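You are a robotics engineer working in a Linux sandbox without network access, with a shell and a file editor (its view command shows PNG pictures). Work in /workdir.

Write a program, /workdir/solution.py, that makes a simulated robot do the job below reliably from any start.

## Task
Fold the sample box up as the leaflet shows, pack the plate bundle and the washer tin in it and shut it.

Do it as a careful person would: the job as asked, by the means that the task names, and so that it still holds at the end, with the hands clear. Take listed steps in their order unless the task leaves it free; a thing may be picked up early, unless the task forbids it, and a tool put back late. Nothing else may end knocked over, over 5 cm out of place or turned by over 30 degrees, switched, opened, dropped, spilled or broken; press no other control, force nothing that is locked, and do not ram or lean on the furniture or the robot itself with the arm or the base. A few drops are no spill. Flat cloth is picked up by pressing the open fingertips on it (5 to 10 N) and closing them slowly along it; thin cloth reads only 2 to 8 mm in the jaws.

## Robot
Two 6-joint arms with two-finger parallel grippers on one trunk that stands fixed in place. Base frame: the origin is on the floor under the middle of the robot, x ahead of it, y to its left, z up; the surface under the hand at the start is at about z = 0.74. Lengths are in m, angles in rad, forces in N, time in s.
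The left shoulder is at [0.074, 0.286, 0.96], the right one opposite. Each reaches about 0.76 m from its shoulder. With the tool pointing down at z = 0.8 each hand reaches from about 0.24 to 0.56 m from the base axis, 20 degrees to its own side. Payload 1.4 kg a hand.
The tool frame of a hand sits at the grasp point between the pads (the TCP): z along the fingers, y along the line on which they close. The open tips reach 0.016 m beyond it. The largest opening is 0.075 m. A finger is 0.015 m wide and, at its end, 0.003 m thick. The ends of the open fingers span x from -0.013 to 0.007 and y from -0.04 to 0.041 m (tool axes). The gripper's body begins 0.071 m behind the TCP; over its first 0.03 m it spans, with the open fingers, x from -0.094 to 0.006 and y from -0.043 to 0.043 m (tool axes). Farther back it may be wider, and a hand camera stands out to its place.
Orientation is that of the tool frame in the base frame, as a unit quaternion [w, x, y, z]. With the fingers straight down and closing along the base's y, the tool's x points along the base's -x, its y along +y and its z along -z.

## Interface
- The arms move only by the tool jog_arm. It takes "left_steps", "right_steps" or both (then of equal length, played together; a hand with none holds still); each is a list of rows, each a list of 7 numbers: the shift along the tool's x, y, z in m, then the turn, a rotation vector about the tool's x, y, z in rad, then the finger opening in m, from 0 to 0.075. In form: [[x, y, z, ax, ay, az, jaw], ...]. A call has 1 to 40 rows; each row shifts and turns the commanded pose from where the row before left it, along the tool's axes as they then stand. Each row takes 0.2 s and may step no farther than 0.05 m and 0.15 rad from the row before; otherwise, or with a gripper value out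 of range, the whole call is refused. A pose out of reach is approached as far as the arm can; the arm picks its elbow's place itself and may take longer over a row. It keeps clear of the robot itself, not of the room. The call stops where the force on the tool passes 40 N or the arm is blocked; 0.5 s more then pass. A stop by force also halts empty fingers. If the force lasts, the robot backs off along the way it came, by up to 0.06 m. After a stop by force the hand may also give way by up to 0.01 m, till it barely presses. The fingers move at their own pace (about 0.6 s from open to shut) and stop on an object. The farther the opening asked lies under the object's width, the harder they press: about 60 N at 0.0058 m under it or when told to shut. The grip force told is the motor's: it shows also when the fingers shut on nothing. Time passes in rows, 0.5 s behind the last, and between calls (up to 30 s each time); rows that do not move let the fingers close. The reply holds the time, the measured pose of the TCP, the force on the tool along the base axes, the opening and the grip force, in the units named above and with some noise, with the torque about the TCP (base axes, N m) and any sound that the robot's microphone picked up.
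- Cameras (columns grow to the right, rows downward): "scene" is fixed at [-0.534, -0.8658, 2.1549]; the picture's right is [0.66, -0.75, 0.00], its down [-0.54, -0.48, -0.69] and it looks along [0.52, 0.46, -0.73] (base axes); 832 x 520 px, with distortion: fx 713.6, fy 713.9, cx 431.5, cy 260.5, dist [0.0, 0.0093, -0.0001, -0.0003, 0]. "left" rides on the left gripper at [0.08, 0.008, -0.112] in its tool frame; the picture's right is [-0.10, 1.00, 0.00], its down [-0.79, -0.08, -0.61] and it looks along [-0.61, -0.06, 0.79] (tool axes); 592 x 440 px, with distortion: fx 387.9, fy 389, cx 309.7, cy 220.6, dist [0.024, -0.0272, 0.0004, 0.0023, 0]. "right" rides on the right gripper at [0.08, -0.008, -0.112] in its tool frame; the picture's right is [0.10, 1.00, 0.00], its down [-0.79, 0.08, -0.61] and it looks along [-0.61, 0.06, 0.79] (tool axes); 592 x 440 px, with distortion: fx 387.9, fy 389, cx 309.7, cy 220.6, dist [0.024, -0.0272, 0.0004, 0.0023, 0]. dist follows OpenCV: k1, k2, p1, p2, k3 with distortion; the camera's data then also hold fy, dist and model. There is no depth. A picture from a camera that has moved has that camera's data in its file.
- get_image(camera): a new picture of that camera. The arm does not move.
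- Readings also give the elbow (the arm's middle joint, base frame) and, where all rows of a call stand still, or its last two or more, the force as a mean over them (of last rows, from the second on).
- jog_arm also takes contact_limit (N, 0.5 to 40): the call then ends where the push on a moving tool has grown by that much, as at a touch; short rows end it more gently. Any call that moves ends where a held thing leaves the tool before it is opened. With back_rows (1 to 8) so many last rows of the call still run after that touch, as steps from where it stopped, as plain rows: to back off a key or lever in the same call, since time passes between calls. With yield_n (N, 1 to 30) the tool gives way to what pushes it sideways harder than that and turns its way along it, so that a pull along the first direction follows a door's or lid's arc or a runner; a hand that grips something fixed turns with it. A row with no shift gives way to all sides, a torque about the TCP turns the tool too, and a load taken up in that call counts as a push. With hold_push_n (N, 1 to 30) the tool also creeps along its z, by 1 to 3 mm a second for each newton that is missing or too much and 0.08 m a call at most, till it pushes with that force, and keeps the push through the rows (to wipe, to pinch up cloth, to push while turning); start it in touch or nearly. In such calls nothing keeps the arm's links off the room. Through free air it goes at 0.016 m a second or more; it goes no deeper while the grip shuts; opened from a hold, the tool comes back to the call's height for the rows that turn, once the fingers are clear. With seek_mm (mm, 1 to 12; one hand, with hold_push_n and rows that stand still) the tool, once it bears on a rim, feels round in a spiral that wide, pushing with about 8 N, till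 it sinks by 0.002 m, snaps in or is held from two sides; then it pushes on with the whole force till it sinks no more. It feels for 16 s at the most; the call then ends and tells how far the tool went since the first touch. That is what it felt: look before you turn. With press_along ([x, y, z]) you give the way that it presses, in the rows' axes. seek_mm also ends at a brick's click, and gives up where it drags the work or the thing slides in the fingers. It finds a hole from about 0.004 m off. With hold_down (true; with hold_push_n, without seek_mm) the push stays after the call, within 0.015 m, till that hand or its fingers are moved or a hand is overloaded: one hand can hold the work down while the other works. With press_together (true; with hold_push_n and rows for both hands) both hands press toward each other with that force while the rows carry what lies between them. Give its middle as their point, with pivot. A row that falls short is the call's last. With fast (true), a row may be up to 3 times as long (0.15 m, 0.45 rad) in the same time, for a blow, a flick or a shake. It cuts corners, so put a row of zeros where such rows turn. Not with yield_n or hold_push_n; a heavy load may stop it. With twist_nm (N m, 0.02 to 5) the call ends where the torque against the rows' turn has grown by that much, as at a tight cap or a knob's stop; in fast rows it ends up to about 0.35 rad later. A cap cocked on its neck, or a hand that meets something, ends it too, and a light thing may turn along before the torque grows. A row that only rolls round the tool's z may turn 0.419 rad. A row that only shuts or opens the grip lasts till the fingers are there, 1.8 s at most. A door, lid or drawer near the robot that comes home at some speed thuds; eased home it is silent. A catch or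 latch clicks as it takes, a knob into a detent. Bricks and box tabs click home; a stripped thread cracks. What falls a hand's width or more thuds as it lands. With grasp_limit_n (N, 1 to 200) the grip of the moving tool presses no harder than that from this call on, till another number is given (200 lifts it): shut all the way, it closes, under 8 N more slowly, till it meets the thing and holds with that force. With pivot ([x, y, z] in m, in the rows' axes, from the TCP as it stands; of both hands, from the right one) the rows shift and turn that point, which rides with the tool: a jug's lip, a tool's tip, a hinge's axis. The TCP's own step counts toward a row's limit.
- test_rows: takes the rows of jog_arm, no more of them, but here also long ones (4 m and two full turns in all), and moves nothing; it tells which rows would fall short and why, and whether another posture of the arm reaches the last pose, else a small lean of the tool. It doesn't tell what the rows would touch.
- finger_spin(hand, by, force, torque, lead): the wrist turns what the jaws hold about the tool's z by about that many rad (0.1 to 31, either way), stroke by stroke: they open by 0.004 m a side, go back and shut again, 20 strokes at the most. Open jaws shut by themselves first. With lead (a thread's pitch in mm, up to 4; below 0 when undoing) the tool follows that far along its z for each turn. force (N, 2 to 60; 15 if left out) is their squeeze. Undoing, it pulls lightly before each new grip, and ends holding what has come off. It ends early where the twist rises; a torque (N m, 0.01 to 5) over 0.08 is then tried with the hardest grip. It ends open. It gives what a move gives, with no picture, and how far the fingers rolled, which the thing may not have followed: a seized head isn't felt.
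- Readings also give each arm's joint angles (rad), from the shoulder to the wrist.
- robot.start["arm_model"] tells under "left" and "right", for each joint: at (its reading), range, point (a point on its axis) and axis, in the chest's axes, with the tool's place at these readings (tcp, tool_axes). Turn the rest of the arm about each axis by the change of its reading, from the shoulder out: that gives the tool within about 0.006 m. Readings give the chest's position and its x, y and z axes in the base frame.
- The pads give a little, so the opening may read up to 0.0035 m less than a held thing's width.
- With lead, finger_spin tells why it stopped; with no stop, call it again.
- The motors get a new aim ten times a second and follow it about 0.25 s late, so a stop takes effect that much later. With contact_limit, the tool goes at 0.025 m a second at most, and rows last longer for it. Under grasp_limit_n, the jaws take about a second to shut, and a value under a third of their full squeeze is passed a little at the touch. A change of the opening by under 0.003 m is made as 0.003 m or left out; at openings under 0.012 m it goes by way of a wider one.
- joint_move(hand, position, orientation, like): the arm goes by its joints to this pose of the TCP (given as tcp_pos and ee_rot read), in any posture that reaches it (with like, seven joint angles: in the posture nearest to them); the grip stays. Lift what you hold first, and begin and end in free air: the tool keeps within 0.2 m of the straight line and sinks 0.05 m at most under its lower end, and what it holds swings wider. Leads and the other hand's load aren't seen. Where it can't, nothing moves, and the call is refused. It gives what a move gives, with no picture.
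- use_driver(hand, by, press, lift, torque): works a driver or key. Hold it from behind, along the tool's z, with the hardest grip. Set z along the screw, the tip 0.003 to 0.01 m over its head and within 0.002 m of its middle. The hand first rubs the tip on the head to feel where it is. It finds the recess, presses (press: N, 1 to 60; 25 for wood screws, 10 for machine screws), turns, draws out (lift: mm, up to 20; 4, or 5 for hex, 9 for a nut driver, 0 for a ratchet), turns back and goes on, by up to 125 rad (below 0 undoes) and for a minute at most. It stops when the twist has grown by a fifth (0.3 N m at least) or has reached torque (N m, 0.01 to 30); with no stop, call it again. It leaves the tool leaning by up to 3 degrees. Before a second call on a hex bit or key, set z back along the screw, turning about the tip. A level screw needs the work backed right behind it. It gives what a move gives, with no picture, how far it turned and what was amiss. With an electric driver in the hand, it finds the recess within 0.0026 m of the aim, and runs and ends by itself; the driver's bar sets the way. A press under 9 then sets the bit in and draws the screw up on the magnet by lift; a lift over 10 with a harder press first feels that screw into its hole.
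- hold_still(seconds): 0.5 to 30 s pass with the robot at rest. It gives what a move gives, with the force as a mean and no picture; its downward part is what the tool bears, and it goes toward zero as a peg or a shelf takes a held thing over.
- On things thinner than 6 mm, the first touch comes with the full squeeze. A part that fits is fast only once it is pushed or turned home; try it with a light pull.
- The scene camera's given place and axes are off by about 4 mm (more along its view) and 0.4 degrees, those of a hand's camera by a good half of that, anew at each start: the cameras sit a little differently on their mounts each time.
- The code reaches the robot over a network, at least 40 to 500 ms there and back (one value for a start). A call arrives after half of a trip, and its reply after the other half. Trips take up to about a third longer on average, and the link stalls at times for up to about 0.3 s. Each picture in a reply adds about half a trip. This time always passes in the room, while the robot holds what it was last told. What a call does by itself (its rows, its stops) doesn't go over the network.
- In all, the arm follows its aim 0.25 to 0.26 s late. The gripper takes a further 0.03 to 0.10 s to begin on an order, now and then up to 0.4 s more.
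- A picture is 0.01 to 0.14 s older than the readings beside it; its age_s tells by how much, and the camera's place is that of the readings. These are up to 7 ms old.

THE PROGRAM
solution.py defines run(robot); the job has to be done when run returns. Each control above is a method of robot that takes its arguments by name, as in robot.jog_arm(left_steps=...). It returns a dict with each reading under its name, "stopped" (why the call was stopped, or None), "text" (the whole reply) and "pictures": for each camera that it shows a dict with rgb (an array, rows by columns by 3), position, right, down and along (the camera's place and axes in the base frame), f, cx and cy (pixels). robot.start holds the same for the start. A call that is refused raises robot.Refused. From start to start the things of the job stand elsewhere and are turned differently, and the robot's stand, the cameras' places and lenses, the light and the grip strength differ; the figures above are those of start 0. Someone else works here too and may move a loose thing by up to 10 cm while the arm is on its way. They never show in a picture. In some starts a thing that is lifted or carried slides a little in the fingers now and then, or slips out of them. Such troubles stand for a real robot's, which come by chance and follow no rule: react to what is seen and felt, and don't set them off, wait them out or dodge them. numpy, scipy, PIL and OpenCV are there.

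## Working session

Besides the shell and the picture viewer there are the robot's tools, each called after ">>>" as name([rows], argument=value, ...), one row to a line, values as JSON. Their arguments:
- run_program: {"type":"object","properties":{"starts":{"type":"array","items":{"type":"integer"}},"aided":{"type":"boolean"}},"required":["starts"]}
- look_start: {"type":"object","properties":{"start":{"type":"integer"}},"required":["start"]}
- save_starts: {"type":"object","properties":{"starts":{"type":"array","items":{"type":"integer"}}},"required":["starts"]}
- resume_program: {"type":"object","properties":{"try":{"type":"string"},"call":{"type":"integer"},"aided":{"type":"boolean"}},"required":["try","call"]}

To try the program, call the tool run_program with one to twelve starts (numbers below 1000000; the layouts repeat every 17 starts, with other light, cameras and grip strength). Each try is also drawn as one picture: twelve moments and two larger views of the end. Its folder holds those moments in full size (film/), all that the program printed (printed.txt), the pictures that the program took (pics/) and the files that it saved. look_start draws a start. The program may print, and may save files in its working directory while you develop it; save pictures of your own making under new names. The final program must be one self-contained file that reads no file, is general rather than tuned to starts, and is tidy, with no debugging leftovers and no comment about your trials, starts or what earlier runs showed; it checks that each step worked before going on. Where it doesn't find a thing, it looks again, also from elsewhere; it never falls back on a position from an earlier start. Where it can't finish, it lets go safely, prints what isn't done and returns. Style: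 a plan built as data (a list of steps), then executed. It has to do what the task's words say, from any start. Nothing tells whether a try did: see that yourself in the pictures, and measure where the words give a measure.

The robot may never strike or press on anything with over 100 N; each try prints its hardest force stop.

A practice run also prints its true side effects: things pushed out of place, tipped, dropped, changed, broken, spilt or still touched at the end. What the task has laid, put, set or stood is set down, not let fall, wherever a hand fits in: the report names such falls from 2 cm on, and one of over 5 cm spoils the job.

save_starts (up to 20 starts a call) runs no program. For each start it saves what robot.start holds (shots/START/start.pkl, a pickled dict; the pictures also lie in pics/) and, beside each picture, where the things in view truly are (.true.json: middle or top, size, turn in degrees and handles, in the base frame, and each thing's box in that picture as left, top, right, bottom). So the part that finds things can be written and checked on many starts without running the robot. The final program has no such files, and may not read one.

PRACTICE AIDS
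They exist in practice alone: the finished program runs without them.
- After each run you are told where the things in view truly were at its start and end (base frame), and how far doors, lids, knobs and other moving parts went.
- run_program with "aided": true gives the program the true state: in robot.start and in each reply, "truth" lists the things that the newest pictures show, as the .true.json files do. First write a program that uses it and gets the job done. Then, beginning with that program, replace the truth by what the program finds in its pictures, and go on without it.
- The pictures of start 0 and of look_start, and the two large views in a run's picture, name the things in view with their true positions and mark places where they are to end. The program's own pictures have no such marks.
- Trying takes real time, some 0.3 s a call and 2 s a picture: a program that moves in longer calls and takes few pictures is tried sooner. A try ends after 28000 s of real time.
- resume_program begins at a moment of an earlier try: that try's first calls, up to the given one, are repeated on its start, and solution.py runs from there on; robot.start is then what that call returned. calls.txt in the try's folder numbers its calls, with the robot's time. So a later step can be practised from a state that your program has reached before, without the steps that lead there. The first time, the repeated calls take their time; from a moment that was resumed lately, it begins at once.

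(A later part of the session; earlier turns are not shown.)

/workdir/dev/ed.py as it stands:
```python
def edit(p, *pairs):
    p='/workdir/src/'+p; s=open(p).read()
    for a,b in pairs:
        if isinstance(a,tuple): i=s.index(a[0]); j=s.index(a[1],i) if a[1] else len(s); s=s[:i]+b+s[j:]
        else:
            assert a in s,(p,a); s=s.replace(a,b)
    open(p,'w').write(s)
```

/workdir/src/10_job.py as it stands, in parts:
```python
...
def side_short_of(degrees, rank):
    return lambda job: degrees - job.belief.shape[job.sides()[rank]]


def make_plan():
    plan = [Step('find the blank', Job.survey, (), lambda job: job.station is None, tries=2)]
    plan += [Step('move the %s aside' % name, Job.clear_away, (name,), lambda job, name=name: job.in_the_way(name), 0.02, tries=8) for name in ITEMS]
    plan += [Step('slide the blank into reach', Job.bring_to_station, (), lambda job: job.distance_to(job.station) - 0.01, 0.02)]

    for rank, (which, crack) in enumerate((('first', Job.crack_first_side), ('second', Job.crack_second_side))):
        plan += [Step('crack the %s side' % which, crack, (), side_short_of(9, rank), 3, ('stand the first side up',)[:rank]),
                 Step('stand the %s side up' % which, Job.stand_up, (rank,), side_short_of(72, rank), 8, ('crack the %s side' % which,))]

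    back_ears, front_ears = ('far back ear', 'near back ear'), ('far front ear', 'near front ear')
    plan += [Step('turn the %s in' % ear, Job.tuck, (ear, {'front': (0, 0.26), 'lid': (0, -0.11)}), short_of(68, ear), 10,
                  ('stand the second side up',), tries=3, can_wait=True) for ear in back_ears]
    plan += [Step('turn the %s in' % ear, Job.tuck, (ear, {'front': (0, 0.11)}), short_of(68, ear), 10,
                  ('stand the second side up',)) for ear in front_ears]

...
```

```bash
cd /workdir; sed -n 1,463p src/10_job.py
```

```text
# ---------------------------------------------------------------- the work

ROOM_INSIDE = np.array([[-0.07, -0.062], [0.07, 0.076]])
BERTHS = np.array([(1, 0), (-1, 0), (0, 1), (0, -1), (1, 1), (-1, 1), (1, -1), (-1, -1)])


def wrapped(angle, period=2 * np.pi):
    return (angle + period / 2) % period - period / 2


def protrusion(name, place):
    """How far an item at a place in the box's frame stands out of the room that the shut box leaves."""
    points = item_outline(name, on_table(place))[:, :2]
    return max((ROOM_INSIDE[0] - points).max(), (points - ROOM_INSIDE[1]).max())


class Job:
    """Does the steps of a plan, and checks each in the pictures."""

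    def __init__(self, robot):
        self.belief, self.room = Belief(robot.start), Room()
        self.rig = Rig(robot, self.belief)
        self.planner = Planner(self.rig, self.room)
        self.eyes = Eyes(self.rig, self.planner)
        self.station = self.zone = self.doubts = self.way_back = None
        self.attempt = 0

    # ---- strokes

    def pairs(self, roles, strokes):
        """Options for Planner.best_of: the hand at the box's 'front' or 'lid' end does each (stroke, the other hand's)."""
        front = 'left' if self.belief.sense > 0 else 'right'
        hands = [front if role == 'front' else OTHER[front] for role in roles]
        return [dict(zip((hand, OTHER[hand]), pair)) for hand in hands for pair in strokes]

    def follow(self, stances, ways):
        """Leads the hands through {hand: keys} in step, staying where the first hand's keys say so."""
        (first, keys), rise = next(iter(ways.items())), 0.0
        stops = [number for number, key in enumerate(keys[:-1], 1) if key.then] + [len(keys)]
        for start, stop in zip([0] + stops, stops):
            self.rig.move({h: [shifted(self.planner.aim(stances[h], key), rise * Z) for key in way[start:stop]] for h, way in ways.items()})
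            if keys[stop - 1].then == FEEL:
                rise = np.clip(self.rig.miss(first)[2], -0.004, 0.004)
            elif keys[stop - 1].then:
                self.rig.wait(keys[stop - 1].then)

    def take_places(self, strokes, stances):
        aims = {h: self.planner.aim(stances[h], stroke.keys[0]) for h, stroke in strokes.items()}
        self.planner.travel({**aims, **{h: PARK[h] for h in SIDE if h not in aims}})

    def choose(self, options):
        """The strokes and stances of the best option, after sliding the box to where one is easy if none is."""
        cost, strokes, stances = self.planner.best_of(options, self.belief.box())
        cost += self.crowding(self.belief.x[:3])
        place = self.better_place(options, cost) if cost > EASY / (1 + self.attempt) else None
        if place is not None:
            self.slide(place)
            cost, strokes, stances = self.planner.best_of(options, self.belief.box())
        if strokes is None:
            raise Failure('the hands find no room for it')
        return strokes, stances

    def prepare(self, strokes, stances):
        self.take_places(strokes, stances)
        for hand in strokes:
            self.eyes.glance(hand)

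    def perform(self, strokes, stances):
        """One hand may hold the box first and let go last."""
        holds = {h: stroke for h, stroke in strokes.items() if stroke.leave}
        for hand, hold in holds.items():
            self.follow(stances, {hand: hold.keys})
        self.follow(stances, {h: stroke.keys for h, stroke in strokes.items() if h not in holds})
        for hand, hold in holds.items():
            self.follow(stances, {hand: hold.leave})

    def fold(self, options, expected):
        """Does the best of the options, after which some creases should have about these angles."""
        chosen = self.choose(options)
        self.prepare(*chosen)
        self.doubts = list(expected)
        self.perform(*chosen)
        self.belief.assume(expected, 0.15)

    # ---- where the box lies

    def outlines(self, places):
        """The box's outline at these places, as balls."""
        return as_balls(apply(self.belief.box(places), box_outline(self.belief.shape)[EDGE_CUT][::2]), 0.002)

    def crowding(self, places):
        outlines = self.outlines(places)
        return HARD * ramp(np.minimum(self.room.gap(outlines), trunk_gap(outlines)), 0.011, 0.002)

    def survey(self):
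        """Finds everything, and chooses the station, the place where both hands get at all sides of the box, and the zone
        to be kept free. The more cramped the station is, the wider that is, as the box will have to be shifted about."""
        self.eyes.survey()
        now, sense = self.belief.x[:3], self.belief.sense
        ideal = np.array([np.clip(self.room.edge + 0.125, 0.405, 0.43), 0.09 * sense, now[2] - wrapped(now[2], np.pi)])
        changes = grid(np.arange(-0.12, 0.031, 0.005), np.arange(-0.05, 0.051, 0.01), np.arange(-2, 3) * 0.08)
        places = ideal + changes
        outlines = self.outlines(places)
        cost = changes ** 2 @ [2500, 1500, 60] + strain(self.room.gap(outlines), 0.03) + self.crowding(places)
        cost += 1.5 * ramp(self.room.item_gap(outlines), 0.05, 0.04) + 5 * self.room.on_brink(places[:, 0] - 0.151, 0.006)
        if cost.min() >= IMPOSSIBLE:
            raise Failure('the table seems to have no room for the blank')
        self.station = places[cost.argmin()]
        way = [self.room.from_blank(self.belief.box(place)) for place in np.linspace(now, self.station, 9)]
        self.zone = np.minimum(np.min(way, 0) - 0.012, way[-1] - max(0.038, 0.03 + ideal[0] - self.station[0]))

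    def better_place(self, options, cost):
        """A place about the station where one of the options is easier than this; None if there is none."""
        changes = grid(np.arange(-2, 6) * 0.0125, np.arange(-2, 3) * 0.04, np.arange(-3, 4) * 0.1)
        places = self.station + changes[np.argsort(changes ** 2 @ [2500, 400, 40])]
        loose = self.room.item_gap(self.outlines(places), [name for name in ITEMS if self.unpacked(name) < 0.02])
        places = places[(self.crowding(places) == 0) & (loose > 0.01)]
        best = min(0.7 * cost, IMPOSSIBLE), None
        for count, place in enumerate([*places[:16], *self.planner.dice.permutation(places[16:])[:90]]):
            best = min(best, (self.planner.best_of(options, self.belief.box(place))[0], place), key=lambda b: b[0])
            if (best[1] is not None and best[0] < EASY * (0.5 + count / 100)) or (count > 50 and cost < IMPOSSIBLE):
                break
        return best[1]

    def distance_to(self, place):
        """How far the box's ends are from where they would be at a place."""
        ends = np.array([[0, -0.1, 0], [0, 0.22, 0]])
        return np.linalg.norm(apply(self.belief.box(place), ends) - apply(self.belief.box(), ends), axis=1).max()

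    def next_place(self, place):
        """The end of the next piece of the way to a place; it keeps nearer to the robot if something is in the way."""
        now = self.belief.x[:3]
        goals = now + (place - now) / np.ceil(self.distance_to(place) / 0.085) - np.arange(5)[:, None] * 0.008 * X
        gaps = self.room.gap(self.outlines(now + np.linspace(0, 1, 6)[:, None, None] * (goals - now)))
        return goals[(gaps[1:].min(0) > min(0.001, gaps[0, 0] - 0.002)).argmax()]

    def ways_to_slide(self, move):
        """The tray is towed if it stands on its base; else both hands drag the card that lies flat."""
        shape, on_base = self.belief.shape, self.belief.lies_on == 'base'
        if self.belief.fixed and on_base:
            return self.pairs(('front', 'lid'), [(towing(shape, move),)])
        spots = grid((-0.05, 0.01) if on_base else (0.138, 0.16), (0.22, 0.17) if on_base else (0.265, 0.24), (0, -0.055, 0.055))
        return self.pairs(('front',), [[dragging(shape, move, (x, y)) for y in ys] for *ys, x in spots])

    def slide(self, place):
        """Slides the box to a place, a piece at a time, as far as the hands can."""
        for _ in range(6):
            if self.distance_to(place) < 0.008:
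                return
            goal, box = self.next_place(place), self.belief.box()
            _, strokes, stances = self.planner.best_of(self.ways_to_slide(inv(box) @ self.belief.box(goal)), box)
            if strokes is None:
                return
            self.prepare(strokes, stances)
            self.doubts = []
            self.perform(strokes, stances)
            self.belief.place(goal, 0.006, 0.025)
            self.take_stock()

    def bring_to_station(self):
        self.slide(self.station)

    # ---- folding

    def holds(self, spots, shape, force=22):
        return [holding(spot, list(PANELS)[panel_at(np.array(spot))], shape, force) for spot in spots]

    def sides(self):
        """The two sides, the one that stands higher first."""
        return sorted(SIDES, key=self.belief.shape.get, reverse=True)

    def crack_first_side(self):
        """That is the far one, unless the hands have much more room for the near one."""
        def options(name, edge):
            return self.pairs(('front', 'lid'), [prying(self.belief.shape, name, edge, along, 46 + 3 * self.attempt) for along in (0, -0.03)])

        far, near = (self.planner.best_of(options(*order), self.belief.box())[0] for order in (SIDES, SIDES[::-1]))
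        name, edge = SIDES[::-1] if far > EASY and near <= far else SIDES
        self.fold(options(name, edge), {name: 14})

    def crack_second_side(self):
        handle, name = self.sides()
        self.hoist(name, [(handle, along, (spot, 0.021)) for along, spot in ((-0.03, 0.03), (-0.03, 0), (0.03, -0.03))], 46)

    def hoist(self, name, grips, end):
        strokes = [hoisting(self.belief.shape, name, *grip, angle) for angle in np.arange(end + 3 * self.attempt, 33, -4) for grip in grips]
        self.fold(self.pairs(('front', 'lid'), strokes), {name: 16})

    def stand_up(self, rank):
        shape, side, end = self.belief.shape, self.sides()[rank], 140 + 3 * self.attempt
        press = 20 if side == 'far side' else 12
        holds = self.holds(((0.02, 0.06), (-0.02, 0.06), (0, 0.11)), {**shape, side: end})
        self.fold(self.pairs(('front',), [(sweeping(shape, side, -0.03, end, press), hold) for hold in holds]),
                  {side: 82, **{ear: shape[ear] for ear in carried_by([side])[1:]}})

    def tuck(self, ear, holders):
        shape, side, options = self.belief.shape, PANELS[ear].parent, []
        for span in ((13, 115), (35, 115), (13, 85), (60, 115), (13, 62), (90, 115)):
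            for role, spot in holders.items():
                options += self.pairs((role,), [(tucking(shape, ear, span, side in self.belief.fixed), *self.holds([spot], shape, 12))])
        self.fold(options, {side: shape[side] - 4, ear: 85})

    def roll(self):
        """Rolls the front wall over the ears, while the other hand sets first one side upright and then the other."""
        shape = self.belief.shape
        strokes, stances = self.choose(self.pairs(('front',), [(rolling(shape, way), pinching(shape, 'far side', 0.045, 10)) for way in (1, -1)]))
        self.prepare(strokes, stances)
        (hand, stroke), (other, hold) = strokes.items()
        self.doubts, pause = ['wall top', 'far side', 'near side'], stroke.keys[ROLL_PAUSE - 1]
        self.follow(stances, {other: hold.keys})
        self.follow(stances, {hand: stroke.keys[:ROLL_PAUSE]})
        if self.rig.miss(hand) @ unit(self.rig.aim[hand].force) > 0.008:
            raise Failure('the wall has slipped off the finger')
        self.belief.assume({name: pause.shape[name] for name in FRONT})
        rest = Stroke(stroke.keys[ROLL_PAUSE - 1:], stances[hand][None], np.zeros(1), tuple(PANELS))
        holds = [pinching(self.belief.shape, 'near side', along, 12) for along in (0.045, 0.06)]
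        _, second, second_stances = self.planner.best_of([{hand: rest, other: hold} for hold in holds], self.belief.box())
        if second:
            self.follow(stances, {other: hold.leave})
            hold, stances = second[other], second_stances
            self.planner.travel({other: self.planner.aim(stances[other], hold.keys[0])})
            self.follow(stances, {other: hold.keys})
        self.follow(stances, {hand: stroke.keys[ROLL_PAUSE:-2]})
        self.squeeze_wall(hand, self.planner.aim(stances[hand], stroke.keys[-2]))
        self.follow(stances, {hand: stroke.keys[-2:]})
        self.follow(stances, {other: hold.leave})
        if self.rig.clicks:
            self.doubts = []
            self.belief.fix(dict.fromkeys(TRAY, 90))

    def squeeze_wall(self, hand, astride):
        """Squeezes the inner wall in. The fingers then hold it lightly, while the heel of the hand presses its tabs home."""
        rig = self.rig
        if rig.grip(hand, 0.0, 8, grasp_limit_n=200) < WALL + 0.004:
            rig.grip(hand, 0.0, 6, grasp_limit_n=9)
            press = shifted(astride, (TABLE + 0.056 - apply(astride.pose, HEEL)[2]) * Z)._replace(jaw=0.0, force=-25 * Z, at=HEEL, step=0.005)
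            rig.move({hand: [press] * 3})
        rig.grip(hand, 0.02, 5, grasp_limit_n=200)

    def latch(self):
        self.fold(self.pairs(('front',), [(latching(self.belief.shape),)]), {name: 90 for name in FRONT})

    def tilt(self, tops):
        """Tips the tray up to the first of these angles that the hands can do, and sets it down on its base."""
        shape = self.belief.shape
        start = shape['back wall'] * (self.belief.lies_on == 'back wall')
        strokes = [tilting(shape, along, start, max(top, start), draw) for top in tops for draw in (0, 0.05, 0.08) for along in (0.05, 0.03)]
        strokes = [(stroke._replace(costs=stroke.costs + number // 6 * 3),) for number, stroke in enumerate(strokes)]
        chosen = self.choose(self.pairs(('front', 'lid'), strokes))
        self.prepare(*chosen)
        self.doubts, self.belief.rests = [], EITHER_WAY
        self.perform(*chosen)
        self.belief.assume({'back wall': max(shape['back wall'], 0.45 * tops[0])}, 0.15)

    def fold_in(self, name, along, end, press, spots):
        """Folds a panel of the lid, while the other hand presses the lid onto the table."""
        belief, end = self.belief, end + 3 * self.attempt
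        laid = {**belief.shape, 'held': 'back wall', 'lid': 0}
        holds = [rocking(belief.shape, spot, {**laid, name: end}) for spot in spots]
        strokes, stances = self.choose(self.pairs(('lid',), [(sweeping(laid, name, along, end, press), hold) for hold in holds]))
        (hand, stroke), (other, hold) = strokes.items()
        self.prepare({other: hold}, stances)
        self.doubts, belief.rests = [name], ['back wall']
        try:
            self.follow(stances, {other: hold.keys})
            belief.loosen(0.002, 0.015, 0.03)
            self.planner.travel({hand: self.planner.aim(stances[hand], stroke.keys[0])})
            self.eyes.glance(hand)
            self.follow(stances, {hand: stroke.keys})
            belief.assume({name: 0.6 * end}, 0.15)
            self.planner.travel({hand: PARK[hand]})
            self.follow(stances, {other: hold.leave})
        finally:
            belief.rests = EITHER_WAY

    def shut(self):
        self.fold(self.pairs(('lid',), [shutting(self.belief.shape)]), {'back wall': 89, 'lid': 92})
        self.belief.assume({'flap': 87, 'near wing': 92, 'far wing': 92}, 0.03)

    # ---- the things to pack

    def beside_box(self, place):
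        """A place on the table in the box's frame."""
        T = inv(self.belief.box()) @ on_table(place)
        return np.array([T[0, 3], T[1, 3], np.arctan2(T[1, 0], T[0, 0])])

    def gripping(self, hand, name):
        return abs(self.rig.opening(hand) - ITEMS[name].across + 0.001) < 0.006

    def best_carry(self, name, start, goals, height):
        strokes = [(carrying(name, start, goal, turn, height),) for goal in goals
                   for turn in sorted((0, 0.8, -0.8, 1.6, -1.6) if is_round(name) else wrapped(goal[2] - start[2] + np.array([0, np.pi])), key=abs)]
        return self.planner.best_of(self.pairs(('lid', 'front'), strokes), self.belief.box())

    def nudge(self, name):
        """Drags an item that lies outside the tray a little toward a free spot."""
        now = self.beside_box(self.room.items[name])
        goals = [now + 0.06 * unit((spot - now) * [1, 1, 0]) for spot in self.free_spots(name, (0,))]
        _, strokes, stances = self.planner.best_of(self.pairs(('lid', 'front'), [(nudging(name, now, goal),) for goal in goals]), self.belief.box())
        if strokes and self.unpacked(name) > 0.08:
            self.take_places(strokes, stances)
            self.perform(strokes, stances)

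    def pick_up(self, name, goals, height):
        """Takes an item in such a way that it can be set down at one of the goals; gives the stances and the keys left."""
        self.eyes.find_item(name)
        self.room.free_about_items()
        start = self.beside_box(self.room.items[name])
        _, strokes, stances = self.best_carry(name, start, goals, height)
        if strokes is None:
            self.nudge(name)
            raise Failure('no hand could grip the %s where it lay' % name)
        self.take_places(strokes, stances)
        (hand, stroke), = strokes.items()
        seen = self.eyes.spot(name, [self.eyes.sight(hand)], self.room.items[name])
        change = self.beside_box(self.room.items[name]) - start
        turn = 0.0 if is_round(name) else wrapped(change[2], np.pi)
        if not seen or np.linalg.norm(change[:2]) > 0.025 or abs(turn) > 0.3:
            raise Failure('the %s is not where it was' % name)
        keys = [key._replace(point=key.point + change * [1, 1, 0], tilt=key.tilt + turn * Z) for key in stroke.keys[:4]]
        self.follow(stances, {hand: keys[:3]})
        self.rig.grip(hand, 0.0, 8, grasp_limit_n=60)
        if not self.gripping(hand, name):
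            raise Failure('the fingers missed the ' + name)
        self.rig.carrying, self.way_back = hand, (name, [self.planner.aim(stances[hand], key) for key in keys])
        del self.room.items[name]
        self.follow(stances, {hand: keys[3:]})
        return stances, stroke.keys[4:]

    def carry(self, name, goals, height):
        stances, keys = self.pick_up(name, goals, height)
        hand = self.rig.carrying
        self.planner.travel({hand: self.planner.aim(stances[hand], keys[0])})
        if height:
            self.eyes.glance(hand)
        if not self.gripping(hand, name):
            raise Failure('the %s has slipped out' % name)
        self.follow(stances, {hand: keys[:3]})
        self.rig.carrying = None
        self.rig.grip(hand, keys[3].jaw, 5, grasp_limit_n=200)
        self.follow(stances, {hand: keys[3:]})
        self.room.items[name] = np.r_[apply(self.belief.box(), keys[3].point)[:2], 0]
        self.eyes.find_item(name)

    def in_the_way(self, name):
        if name not in self.room.items:
            return 1
        return -self.room.lookup(self.zone, *item_outline(name, on_table(self.room.items[name]))[:, :2].T).min()

    def free_spots(self, name, turns):
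        """Some places near an item, out of the blank's way, where it could lie turned by so much."""
        room, (x, y) = self.room, Room.POINTS[:, :2].T
        size, now = np.hypot(ITEMS[name].length, ITEMS[name].across) / 2, room.items[name]
        reach = np.min([np.linalg.norm((Room.POINTS - shoulder(hand))[:, :2], axis=1) for hand in SIDE], 0)
        free = (np.minimum(self.zone, room.from_blank(self.belief.box())).ravel() > size + 0.012) & (np.abs(reach - 0.38) < 0.14)
        balls = as_balls(Room.POINTS, size)[:, None]
        free &= (x > room.edge + size + 0.02) & (room.gap(balls) > 0.025) & (room.item_gap(balls, (name,)) > 0.03)
        order = np.argsort(np.hypot(x - now[0], y - now[1]) + 1.5 * np.maximum(0.37 - x, 0))
        return [self.beside_box(np.r_[spot, now[2] + turn]) for spot in Room.POINTS[order[free[order]], :2][:320:40] for turn in turns]

    def clear_away(self, name):
        if name in self.room.items:
            self.carry(name, self.free_spots(name, (0, 0.8, -0.8)), 0.0)
        else:
            self.eyes.find_item(name)

    def unpacked(self, name):
        return protrusion(name, self.beside_box(self.room.items[name])) if name in self.room.items else 1

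    def berths(self, name):
        """The places for an item in the tray, beside the middle and clear of the other one."""
        def clear(berth):
            outline = item_outline(name, self.belief.box() @ pose(rot(berth[2] * Z), berth * [1, 1, 0]))
            return protrusion(name, berth) < -0.003 and self.room.item_gap(as_balls(outline), (name,)) > 0.005

        return list(filter(clear, np.c_[0.033 * BERTHS + [0, 0.005], np.arctan2(*BERTHS.T[::-1]) + (0 if is_round(name) else np.pi / 2)]))

    def pack(self, name):
        """Sets an item down in the tray; if no hand can do that in one grip, lays it ready for that."""
        def effort(start, goals, height):
            return self.best_carry(name, start, goals, height)[0]

        self.doubts, berths = [], self.berths(name)
        start = self.beside_box(self.room.items[name]) if name in self.room.items else None
        if start is None or effort(start, berths, CARD) < EASY:
            return self.carry(name, berths, CARD)
        spots = [spot for spot in self.free_spots(name, (0, 0.8, -0.8, 1.6)) if effort(start, [spot], 0.0) < EASY]
        if not spots:
            return self.carry(name, berths, CARD)
        self.carry(name, [min(spots, key=lambda spot: effort(spot, berths, CARD))], 0.0)

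    # ---- carrying a plan out

    def take_stock(self):
        """Looks at the box if it was touched since the last look."""
        if self.doubts is not None and self.station is not None:
            self.eyes.look(self.doubts)
        self.doubts = None

    def put_back(self):
        """Sets a carried item down where it was taken."""
        hand, (name, aims) = self.rig.carrying, self.way_back
        if self.gripping(hand, name):
            with suppress(Failure):
                self.planner.travel({hand: aims[3]})
                self.rig.move({hand: [aims[2]._replace(jaw=0.0, force=aims[3].force)]})
            with suppress(Failure):
                down = apply(self.rig.aim[hand].pose, END)[2] - TABLE
                self.rig.move({hand: [shifted(self.rig.aim[hand]._replace(force=NONE, step=0.005), -down * Z)]})
        self.rig.carrying = None

    def withdraw(self):
        """Lets go, and draws the fingers back along their length."""
        rig = self.rig
        rig.settle()
        if rig.carrying:
            self.put_back()
        for hand in SIDE:
            with suppress(Failure):
                if rig.reading[hand + '_finger_force'] > 3:
                    rig.grip(hand, min(rig.opening(hand) + 0.025, 0.075), grasp_limit_n=200)
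                for _ in range(4):
                    aim = rig.aim[hand]
                    if apply(aim.pose, END)[2] < TABLE + 0.08 or self.planner.work_gap(self.planner.resting(hand), self.belief.box()) < 0.025:
                        rig.move({hand: [shifted(aim._replace(step=0.012), 0.03 * unit(0.5 * Z - aim.pose[:3, 2]))]})
        self.doubts = self.doubts or []

    def achieve(self, step, plan):
        """Tries a step till the pictures show it done; the longer that takes, the more of its slack is granted."""
        for attempt in range(step.tries + 1):
            try:
                self.take_stock()
                if step.shortfall(self) <= step.slack * ramp(attempt, 1, 3):
                    return True
                if attempt < step.tries:
                    for need in plan:
                        if need.title in step.needs and need.shortfall(self) > need.slack:
                            self.achieve(need, plan)
                    self.attempt = self.planner.whim = min(attempt, 2)
                    step.action(self, *step.arguments)
            except Failure as failure:
                print('%s: %s' % (step.title, failure))
                self.withdraw()
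        return False


# ---------------------------------------------------------------- the plan

Step = namedtuple('Step', 'title action arguments shortfall slack needs tries can_wait', defaults=(0, (), 5, False))
Step.__doc__ = """What a Job is to do; by how much it is not yet done, and how much of that will do if need be;
the earlier steps that have to hold still; and whether a later step can make up for it."""


def short_of(degrees, *creases):
    return lambda job: degrees - sum(job.belief.shape[name] for name in creases)


def side_short_of(degrees, rank):
    return lambda job: degrees - job.belief.shape[job.sides()[rank]]
```

```bash
cd /workdir; cat src/07_plan.py
```

```text
# ---------------------------------------------------------------- the table and what stands on it

class Room:
    """A map of the table: its near edge, the low things on it and the tall ones at the back, which lean away.
    The room beside the robot isn't seen; it counts as taken up to the shoulders' height."""

    CELL = 0.005
    XS, YS = np.arange(0.05, 0.95, CELL), np.arange(-0.8, 0.8, CELL)
    POINTS = grid(XS, YS, [TABLE])

    def __init__(self):
        self.edge, self.items = 0.33, {}
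        self.tall = self.distances(self.POINTS[:, 0].reshape(len(self.XS), -1) > 0.45)
        self.low = np.ones_like(self.tall)

    def distances(self, taken):
        return distance_transform_edt(~taken) * self.CELL if taken.any() else np.ones(taken.shape)

    def from_blank(self, box):
        return self.distances((panel_at(apply(inv(box), self.POINTS)) >= 0).reshape(len(self.XS), -1))

    def draw(self, sights, box):
        """Makes the map from pictures: a spot is free if one of them shows wood there."""
        def cells(values):
            return np.reshape(values, (len(self.XS), -1))

        def cleaned(mask, size):
            return cv2.morphologyEx(mask.astype(np.uint8), cv2.MORPH_OPEN, np.ones((size, size), np.uint8)) > 0

        plain, seen = (np.array([pick(layer(s), s.pixels(self.POINTS)) for s in sights]) for layer in (lambda s: s.layers['plain'], lambda s: s.free))
        wood = cleaned(cells(plain.min(0) < -0.5), 3)
        rows = wood[:, wood.sum(0) > 20]
        self.edge = np.percentile(self.XS[rows.argmax(0)], 15)
        free = wood | (self.from_blank(box) < 0.015) | (self.XS < self.edge + 0.02)[:, None]
        taken = cleaned(~free & ~self.about_items(), 5)
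        white = cells(np.maximum(plain, 0).sum(0) > 0.6 * seen.sum(0))
        self.tall = self.distances(np.maximum.accumulate(cleaned(taken & white, 7), 0))
        self.low = self.distances(taken)

    def about_items(self):
        gaps = [block_gaps(as_balls(self.POINTS), *self.item_block(name)) for name in self.items]
        return (np.min(gaps + [np.ones(len(self.POINTS))], 0) < 0.02).reshape(self.low.shape)

    def free_about_items(self):
        self.low = self.distances((self.low == 0) & ~self.about_items())

    def on_brink(self, x, margin=0.0):
        """Whether a finger that lands there, to go for the card's edge, might catch on the table's instead."""
        return np.abs(x - self.edge + 0.0055) < 0.0125 + margin

    def item_block(self, name):
        return on_table(self.items[name]) @ pose(p=0.008 * Z), np.array([ITEMS[name].length / 2, ITEMS[name].across / 2, 0.008])

    def lookup(self, field, x, y):
        return pick(field, np.stack([y - self.YS[0], x - self.XS[0]], -1) / self.CELL)

    def gap(self, balls):
        """The least distance of some balls from what stands on the table for good, and from the room beside the robot."""
        x, y, height, radius = np.moveaxis(balls - [0, 0, TABLE, 0], -1, 0)
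        tall = np.maximum(0.9 * self.lookup(self.tall, x - 0.45 * height, y), height - 0.28)
        low = np.maximum(self.lookup(self.low, x, y), height - 0.045)
        beside = np.max([x - self.edge, 0.49 - np.abs(y), height - 0.225], 0)
        return (np.min([tall, low, beside], 0) - radius).min(-1)

    def item_gap(self, balls, but=()):
        gaps = [block_gaps(balls, *self.item_block(name)).min(-1) for name in self.items if name not in but]
        return np.min(gaps, 0) if gaps else np.ones(balls.shape[:-2])


# ---------------------------------------------------------------- choosing how to hold the hands, and how to get there

Key = namedtuple('Key', 'point jaw force finger tilt shape step then', defaults=(NONE, NONE, NONE, None, 0.02, 0))
Key.__doc__ = """A moment of a stroke, in the box's frame: where the finger on the side `finger` ends (or the middle between
both), the force exerted, a turn added to the hand's stance, the box's shape by then, the length of a row on the way there,
and how many seconds to stay (or FEEL: to take the height felt there as the table's)."""
FEEL = -1
Stroke = namedtuple('Stroke', 'keys stances costs touches leave', defaults=((), ()))
Stroke.__doc__ = """Keys, the stances to choose from with their costs, what the fingers may touch, and the keys to let go with."""

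GAZE = unit([-0.45, 0, 0.9])
PARK = {h: Aim(tips_at(frame(0.2 * X - Z, -X - 0.6 * SIDE[h] * Y), np.array([0.34, 0.48 * SIDE[h], 1.0])), 0.075) for h in SIDE}
EASY, HARD, IMPOSSIBLE = 12, 18, 100


def key_across(stance, key):
    return key.jaw / 2 * np.sign(stance[..., 1] @ key.finger)


def key_pose(box, stance, key):
    R = rot(key.tilt) @ stance
    lowest_corner = np.maximum(0.008 * R[..., 2:, 0], -0.002 * R[..., 2:, 0])
    return box @ tips_at(R, key.point + lowest_corner * Z, key_across(stance, key)) * [1, np.linalg.det(box), 1, 1]


def strain(gap, wanted):
    return 3 * np.maximum(0, 1 - gap / wanted) ** 2 + IMPOSSIBLE * (gap < 0)


def crossing(shapes, other_shapes):
    """The cost of two arms passing through these shapes in step."""
    gap = min(ball_gap(shapes, other_shapes).min(), ball_gap(shapes[1:] + shapes[:-1], other_shapes[1:] + other_shapes[:-1]).min() / 2) - 0.004
    return strain(gap, 0.026) + 2 * strain(gap, 0.009)


class Planner:
    """Knows what stands in the arms' way. With a whim it also chooses what is not quite the best, to try something new."""

    def __init__(self, rig, room):
        self.rig, self.belief, self.room = rig, rig.belief, room
        self.whim, self.dice = 0.0, np.random.default_rng(0)

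    def room_gap(self, balls):
        return np.minimum(self.room.gap(balls), trunk_gap(balls) - 0.008)

    def work_gap(self, balls, box, shape=None, touches=()):
        """The gap to table, box and items; the finger ends may touch, and whole fingers the things named."""
        index, count = np.arange(balls.shape[-2]), len(FINGER)
        ends = (index < 2 * count) & (FINGER[index % count, 2] > -0.004) & bool(touches)
        gap = np.minimum((balls[..., ~ends, 2] - balls[..., ~ends, 3] - TABLE).min(-1), self.room.item_gap(balls, touches))
        lowest = (balls[..., 2] - balls[..., 3]).reshape(-1, len(index)).min(0)
        for name, (T, half) in zip(PANELS, panel_blocks(box, shape or self.belief.shape)):
            used = ~(index < 2 * count if name in touches else ends) & (lowest < T[2, 3] + np.abs(T[2, :3]) @ half + 0.03)
            if used.any():
                gap = np.minimum(gap, block_gaps(balls[..., used, :], T, half).min(-1))
        return gap

    def free_gap(self, balls):
        gaps = [self.work_gap(balls, self.belief.box(), {**self.belief.shape, 'held': name}) for name in self.belief.rests]
        return np.min([self.room_gap(balls)] + gaps, 0)

    def resting(self, hand):
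        return self.belief.body(hand, self.rig.q[hand], self.rig.aim[hand].jaw)

    def shapes(self, hand, q, jaw, commanded=None):
        """An arm's true shape, and the one that the robot keeps the other arm out of."""
        return self.belief.body(hand, q, jaw), arm_balls(hand, q if commanded is None else commanded, jaw, GUARDED_FOREARM)

    def swing_gap(self, stroke, box):
        """How near the parts of the box that rise in a stroke come to the trunk and the room."""
        outlines = np.array([box_outline(key.shape or self.belief.shape)[EDGE_CUT][::2] for key in stroke.keys])
        points = np.linspace(outlines[:-1], outlines[1:], 4).reshape(-1, 3)
        balls = as_balls(apply(box, np.vstack([Z, points[points[:, 2] > 0.05]])), 0.004)
        return min(trunk_gap(balls), self.room.gap(balls))

    def rate(self, hand, stroke, box, keep=40):
        """The best stances for a stroke, their costs, and the arm's shape at each key, as it is and as it is commanded."""
        poses = np.stack([key_pose(box, stroke.stances, key) for key in stroke.keys], 1)
        q, margin = self.belief.joints(hand, poses)
        extra, share = lead(hand, q, np.array([box[:3, :3] @ key.force for key in stroke.keys]), END)
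        asked = q + extra
        spare = np.minimum(asked - LIMITS[:, 0], LIMITS[:, 1] - asked).min(-1)
        cost = stroke.costs + 8 * (1 - share.min(1)) ** 2 + strain(np.minimum(margin, spare + 0.1).min(1) - 0.04, 0.2)
        cost += IMPOSSIBLE * any(key.force[2] < -8 and apply(box, key.point)[0] < self.room.edge + 0.008 for key in stroke.keys)
        cost += HARD * any(key.then == FEEL and self.room.on_brink(apply(box, key.point)[0]) for key in stroke.keys)
        cost += self.whim * self.dice.random(len(cost))
        fit = np.argsort(cost)[:5 * keep]
        room, work, shapes = 1.0, 1.0, []
        for i, key in enumerate(stroke.keys):
            balls, ahead = arm_balls(hand, ik(hand, poses[fit, i])[0], key.jaw), arm_balls(hand, asked[fit, i], key.jaw, GUARDED_FOREARM)
            room = np.minimum(room, np.minimum(self.room_gap(balls), trunk_gap(ahead) - 0.006))
            work = np.minimum(work, self.work_gap(balls, box, key.shape, stroke.touches))
            shapes.append(np.concatenate([balls, ahead], 1).astype(np.float32))
        cost = cost[fit] + strain(room, 0.025) + strain(work, 0.008)
        best = np.argsort(cost)[:keep]
        return stroke.stances[fit[best]], cost[best], np.stack(shapes, 1)[best]

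    def choose(self, strokes, box, worst=IMPOSSIBLE):
        """The cost and the stances of {hand: stroke}. A second hand stays at its last key if it is one that lets go later;
        else both go in step."""
        (hand, stroke), *rest = strokes.items()
        stances, costs, shapes = self.rate(hand, stroke, box)
        costs += strain(self.swing_gap(stroke, box), 0.01)
        if not rest or costs.min() >= worst:
            return costs.min(), {hand: stances[costs.argmin()]}
        others, other_costs, other_shapes = self.rate(*rest[0], box, 80)
        if rest[0][1].leave:
            count = len(stroke.keys)
            shapes, other_shapes = shapes[:, [0, -1, *range(count)]], other_shapes[:, [0, 0] + [-1] * count]
        bounds = costs[:, None] + other_costs + strain(ball_gap(shapes[:, None, ::4, ::7], other_shapes[:, ::4, ::7]).min(-1) - 0.004, 0.026)
        best = worst, None
        for i, j in zip(*np.unravel_index(np.argsort(bounds, None)[:200], bounds.shape)):
            if bounds[i, j] < best[0]:
                cost = costs[i] + other_costs[j] + crossing(shapes[i], other_shapes[j])
                best = min(best, (cost, {hand: stances[i], OTHER[hand]: others[j]}), key=lambda b: b[0])
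        return best

    def best_of(self, options, box):
        """The cost, the strokes and the stances of the best of [{hand: stroke}]."""
        best = IMPOSSIBLE, None, None
        for strokes in options:
            cost, stances = self.choose(strokes, box, best[0])
            if cost < best[0]:
                best = cost, strokes, stances
            if best[0] < 0.4:
                break
        return best

    def aim(self, stance, key):
        box = self.belief.box()
        force = box[:3, :3] @ key.force
        if key.point[2] < 0.004 and apply(box, key.point)[0] < self.room.edge + 0.004:
            force = force * [1, 1, 0]
        return Aim(key_pose(box, stance, key), key.jaw, force, END + self.belief.sense * key_across(stance, key) * Y, key.step)

    def viewpoints(self, hand, target, views, jaw, other):
        """The poses from which a hand's camera looks at a point, for views as in CALIBRATIONS, their postures and costs."""
        azimuths, distances, leans, cants = views.T[..., None]
        R = frame(-Z + 0 * leans, rot(azimuths * SIDE[hand] * Z) @ X) @ rot(leans * Y) @ rot(cants * SIDE[hand] * X)
        T = pose(R, target - distances * (R @ GAZE) - R @ self.belief.lens(hand)[:3, 3])
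        q, margin = self.belief.joints(hand, T)
        balls = arm_balls(hand, ik(hand, T)[0], jaw)
        cost = strain(margin - 0.05, 0.2) + strain(self.free_gap(balls) - 0.015, 0.03)
        if other:
            cost += strain(ball_gap(balls, arm_balls(OTHER[hand], ik(OTHER[hand], other.pose)[0], other.jaw)) - 0.02, 0.06)
        return T, q, cost

    def viewpoint(self, hand, target, view, other):
        """A free aim close to that of a view."""
        changes = grid(np.arange(-4, 5) * 0.25, [0, 0.04, 0.08, 0.13], [-0.15, 0, 0.15, 0.3], [0])
        T, _, cost = self.viewpoints(hand, target, changes + view, 0.075, other)
        cost += changes ** 2 @ [1, 40, 6, 0]
        return Aim(T[cost.argmin()], 0.075) if cost.min() < IMPOSSIBLE else PARK[hand]

    def slack(self, hand, paths, jaw, other):
        """By how much each path is clearer than it has to be; toward its ends it need be no clearer than they are."""
        shapes = self.shapes(hand, paths, max(jaw, self.rig.aim[hand].jaw))
        apart = np.minimum(*map(ball_gap, shapes, other))
        gaps = np.min([self.free_gap(shapes[0]), apart, 3 * apart - 0.024], 0)
        share, wanted = np.linspace(0, 1, gaps.shape[-1]), 0.045 if self.rig.carrying == hand else 0.025
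        ends = np.minimum(wanted, gaps[..., [0, -1]] - 0.2 * np.abs(gaps[..., [0, -1]])) - wanted
        return (gaps - wanted + 0.002 - ends[..., :1] * ramp(share, 0.25, 0) - ends[..., 1:] * ramp(share, 0.75, 1)).min(-1)

    def route(self, hand, goal, jaw):
        """Postures that lead clear of everything to the goal, straight or by way of one between; None if there are none."""
        rig, start, share = self.rig, self.rig.q[hand], np.linspace(0, 1, 25)[:, None]
        other = self.shapes(OTHER[hand], rig.q[OTHER[hand]], rig.jaw[OTHER[hand]], ik(OTHER[hand], rig.sent[OTHER[hand]])[0])
        if min(map(ball_gap, self.shapes(hand, goal, jaw), other)) < 0.003:
            return None
        if self.slack(hand, start + share * (goal - start), jaw, other) > 0:
            return [start, goal]
        best = -0.012, None
        for spread in (0.15, 0.25, 0.35, 0.5, 0.7):
            vias = (start + goal) / 2 + spread * (self.dice.normal(size=(30, 6)) * [0.7, 0.7, 0.7, 1, 0.7, 0.7] + [0, -1, 0, 0, 0, 0])
            vias = np.clip(vias, LIMITS[:, 0] + 0.15, LIMITS[:, 1] - 0.15)
            vias = vias[ik(hand, fk(hand, vias))[1] > 0.1, None]
            slack = self.slack(hand, start + ramp(share, 0, 0.5) * (vias - start) + ramp(share, 0.5, 1) * (goal - vias), jaw, other)
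            best = max(best, (slack.max(), [start, vias[slack.argmax(), 0], goal]), key=lambda b: b[0])
            if best[0] > 0:
                break
        return best[1]

    def travel(self, aims):
        """Brings the hands to {hand: aim}: together if the straight ways are free, else one after the other."""
        rig, legs = self.rig, list(aims.items())
        if len(aims) == 2:
            paths = joint_paths({h: [rig.q[h], self.belief.joints(h, aim.pose)[0]] for h, aim in legs})
            if all(self.slack(h, paths[h], aim.jaw, self.shapes(OTHER[h], paths[OTHER[h]], 0.075)) > 0 for h, aim in legs):
                return rig.swing(paths, aims)
        aside = OTHER[legs[0][0]]
        for order in (legs, legs[::-1], [(aside, PARK[aside])] + legs):
            for hand, aim in order:
                if rig.aim[hand] is not aim:
                    postures = self.route(hand, self.belief.joints(hand, aim.pose)[0], aim.jaw)
                    if postures is None:
                        break
                    rig.swing(joint_paths({hand: postures}), {hand: aim})
            else:
                return
        raise Failure('a hand finds no free way')
```

```bash
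cd /workdir/dev; cat > /tmp/e.py <<'EOF'
from ed import edit
edit('10_job.py', ("""side_short_of(9, rank), 3, ('stand the first side up',)[:rank]),""", """side_short_of(9, rank), 3, ('stand the first side up',)[:rank], tries=8),"""))
EOF
PYTHONPATH=$PYTHONPATH:. python3 /tmp/e.py; cd ..; cat dev/full.py; dev/mk.sh dev/wrap.py dev/full.py; cat dev/sm.sh
```

```text
def run(robot): dev_run(robot)
2450 solution.py
#!/bin/bash
# only the eventful steps: retries, failures, mismatches
for r in "$@"; do echo -n "--- $r"; grep -E '^===|^[a-z].*: |!!|\*\*|^END|Trace|Error' /workdir/runs/$r/log.txt | awk '/^ +[a-z]+ -?[0-9]/{s="";for(i=1;i<NF;i+=2) if($(i+1)~/!!/) s=s" "$i" "$(i+1); printf " {%s}", s; next} /^===/{sub(/^=== /,""); sub(/ attempt 0/,""); gsub(/ the /," "); printf "\n%s", $0; next} {sub(/^ */,""); sub(/^[a-z ]*: /,""); printf " | %s", substr($0,1,90)}' | sed -E 's/ \| \*\* #[0-9]+ heard: click, click$//' | grep -E 'attempt|\||\{' | sed '1s/^/\n/'; echo; done | grep .
```

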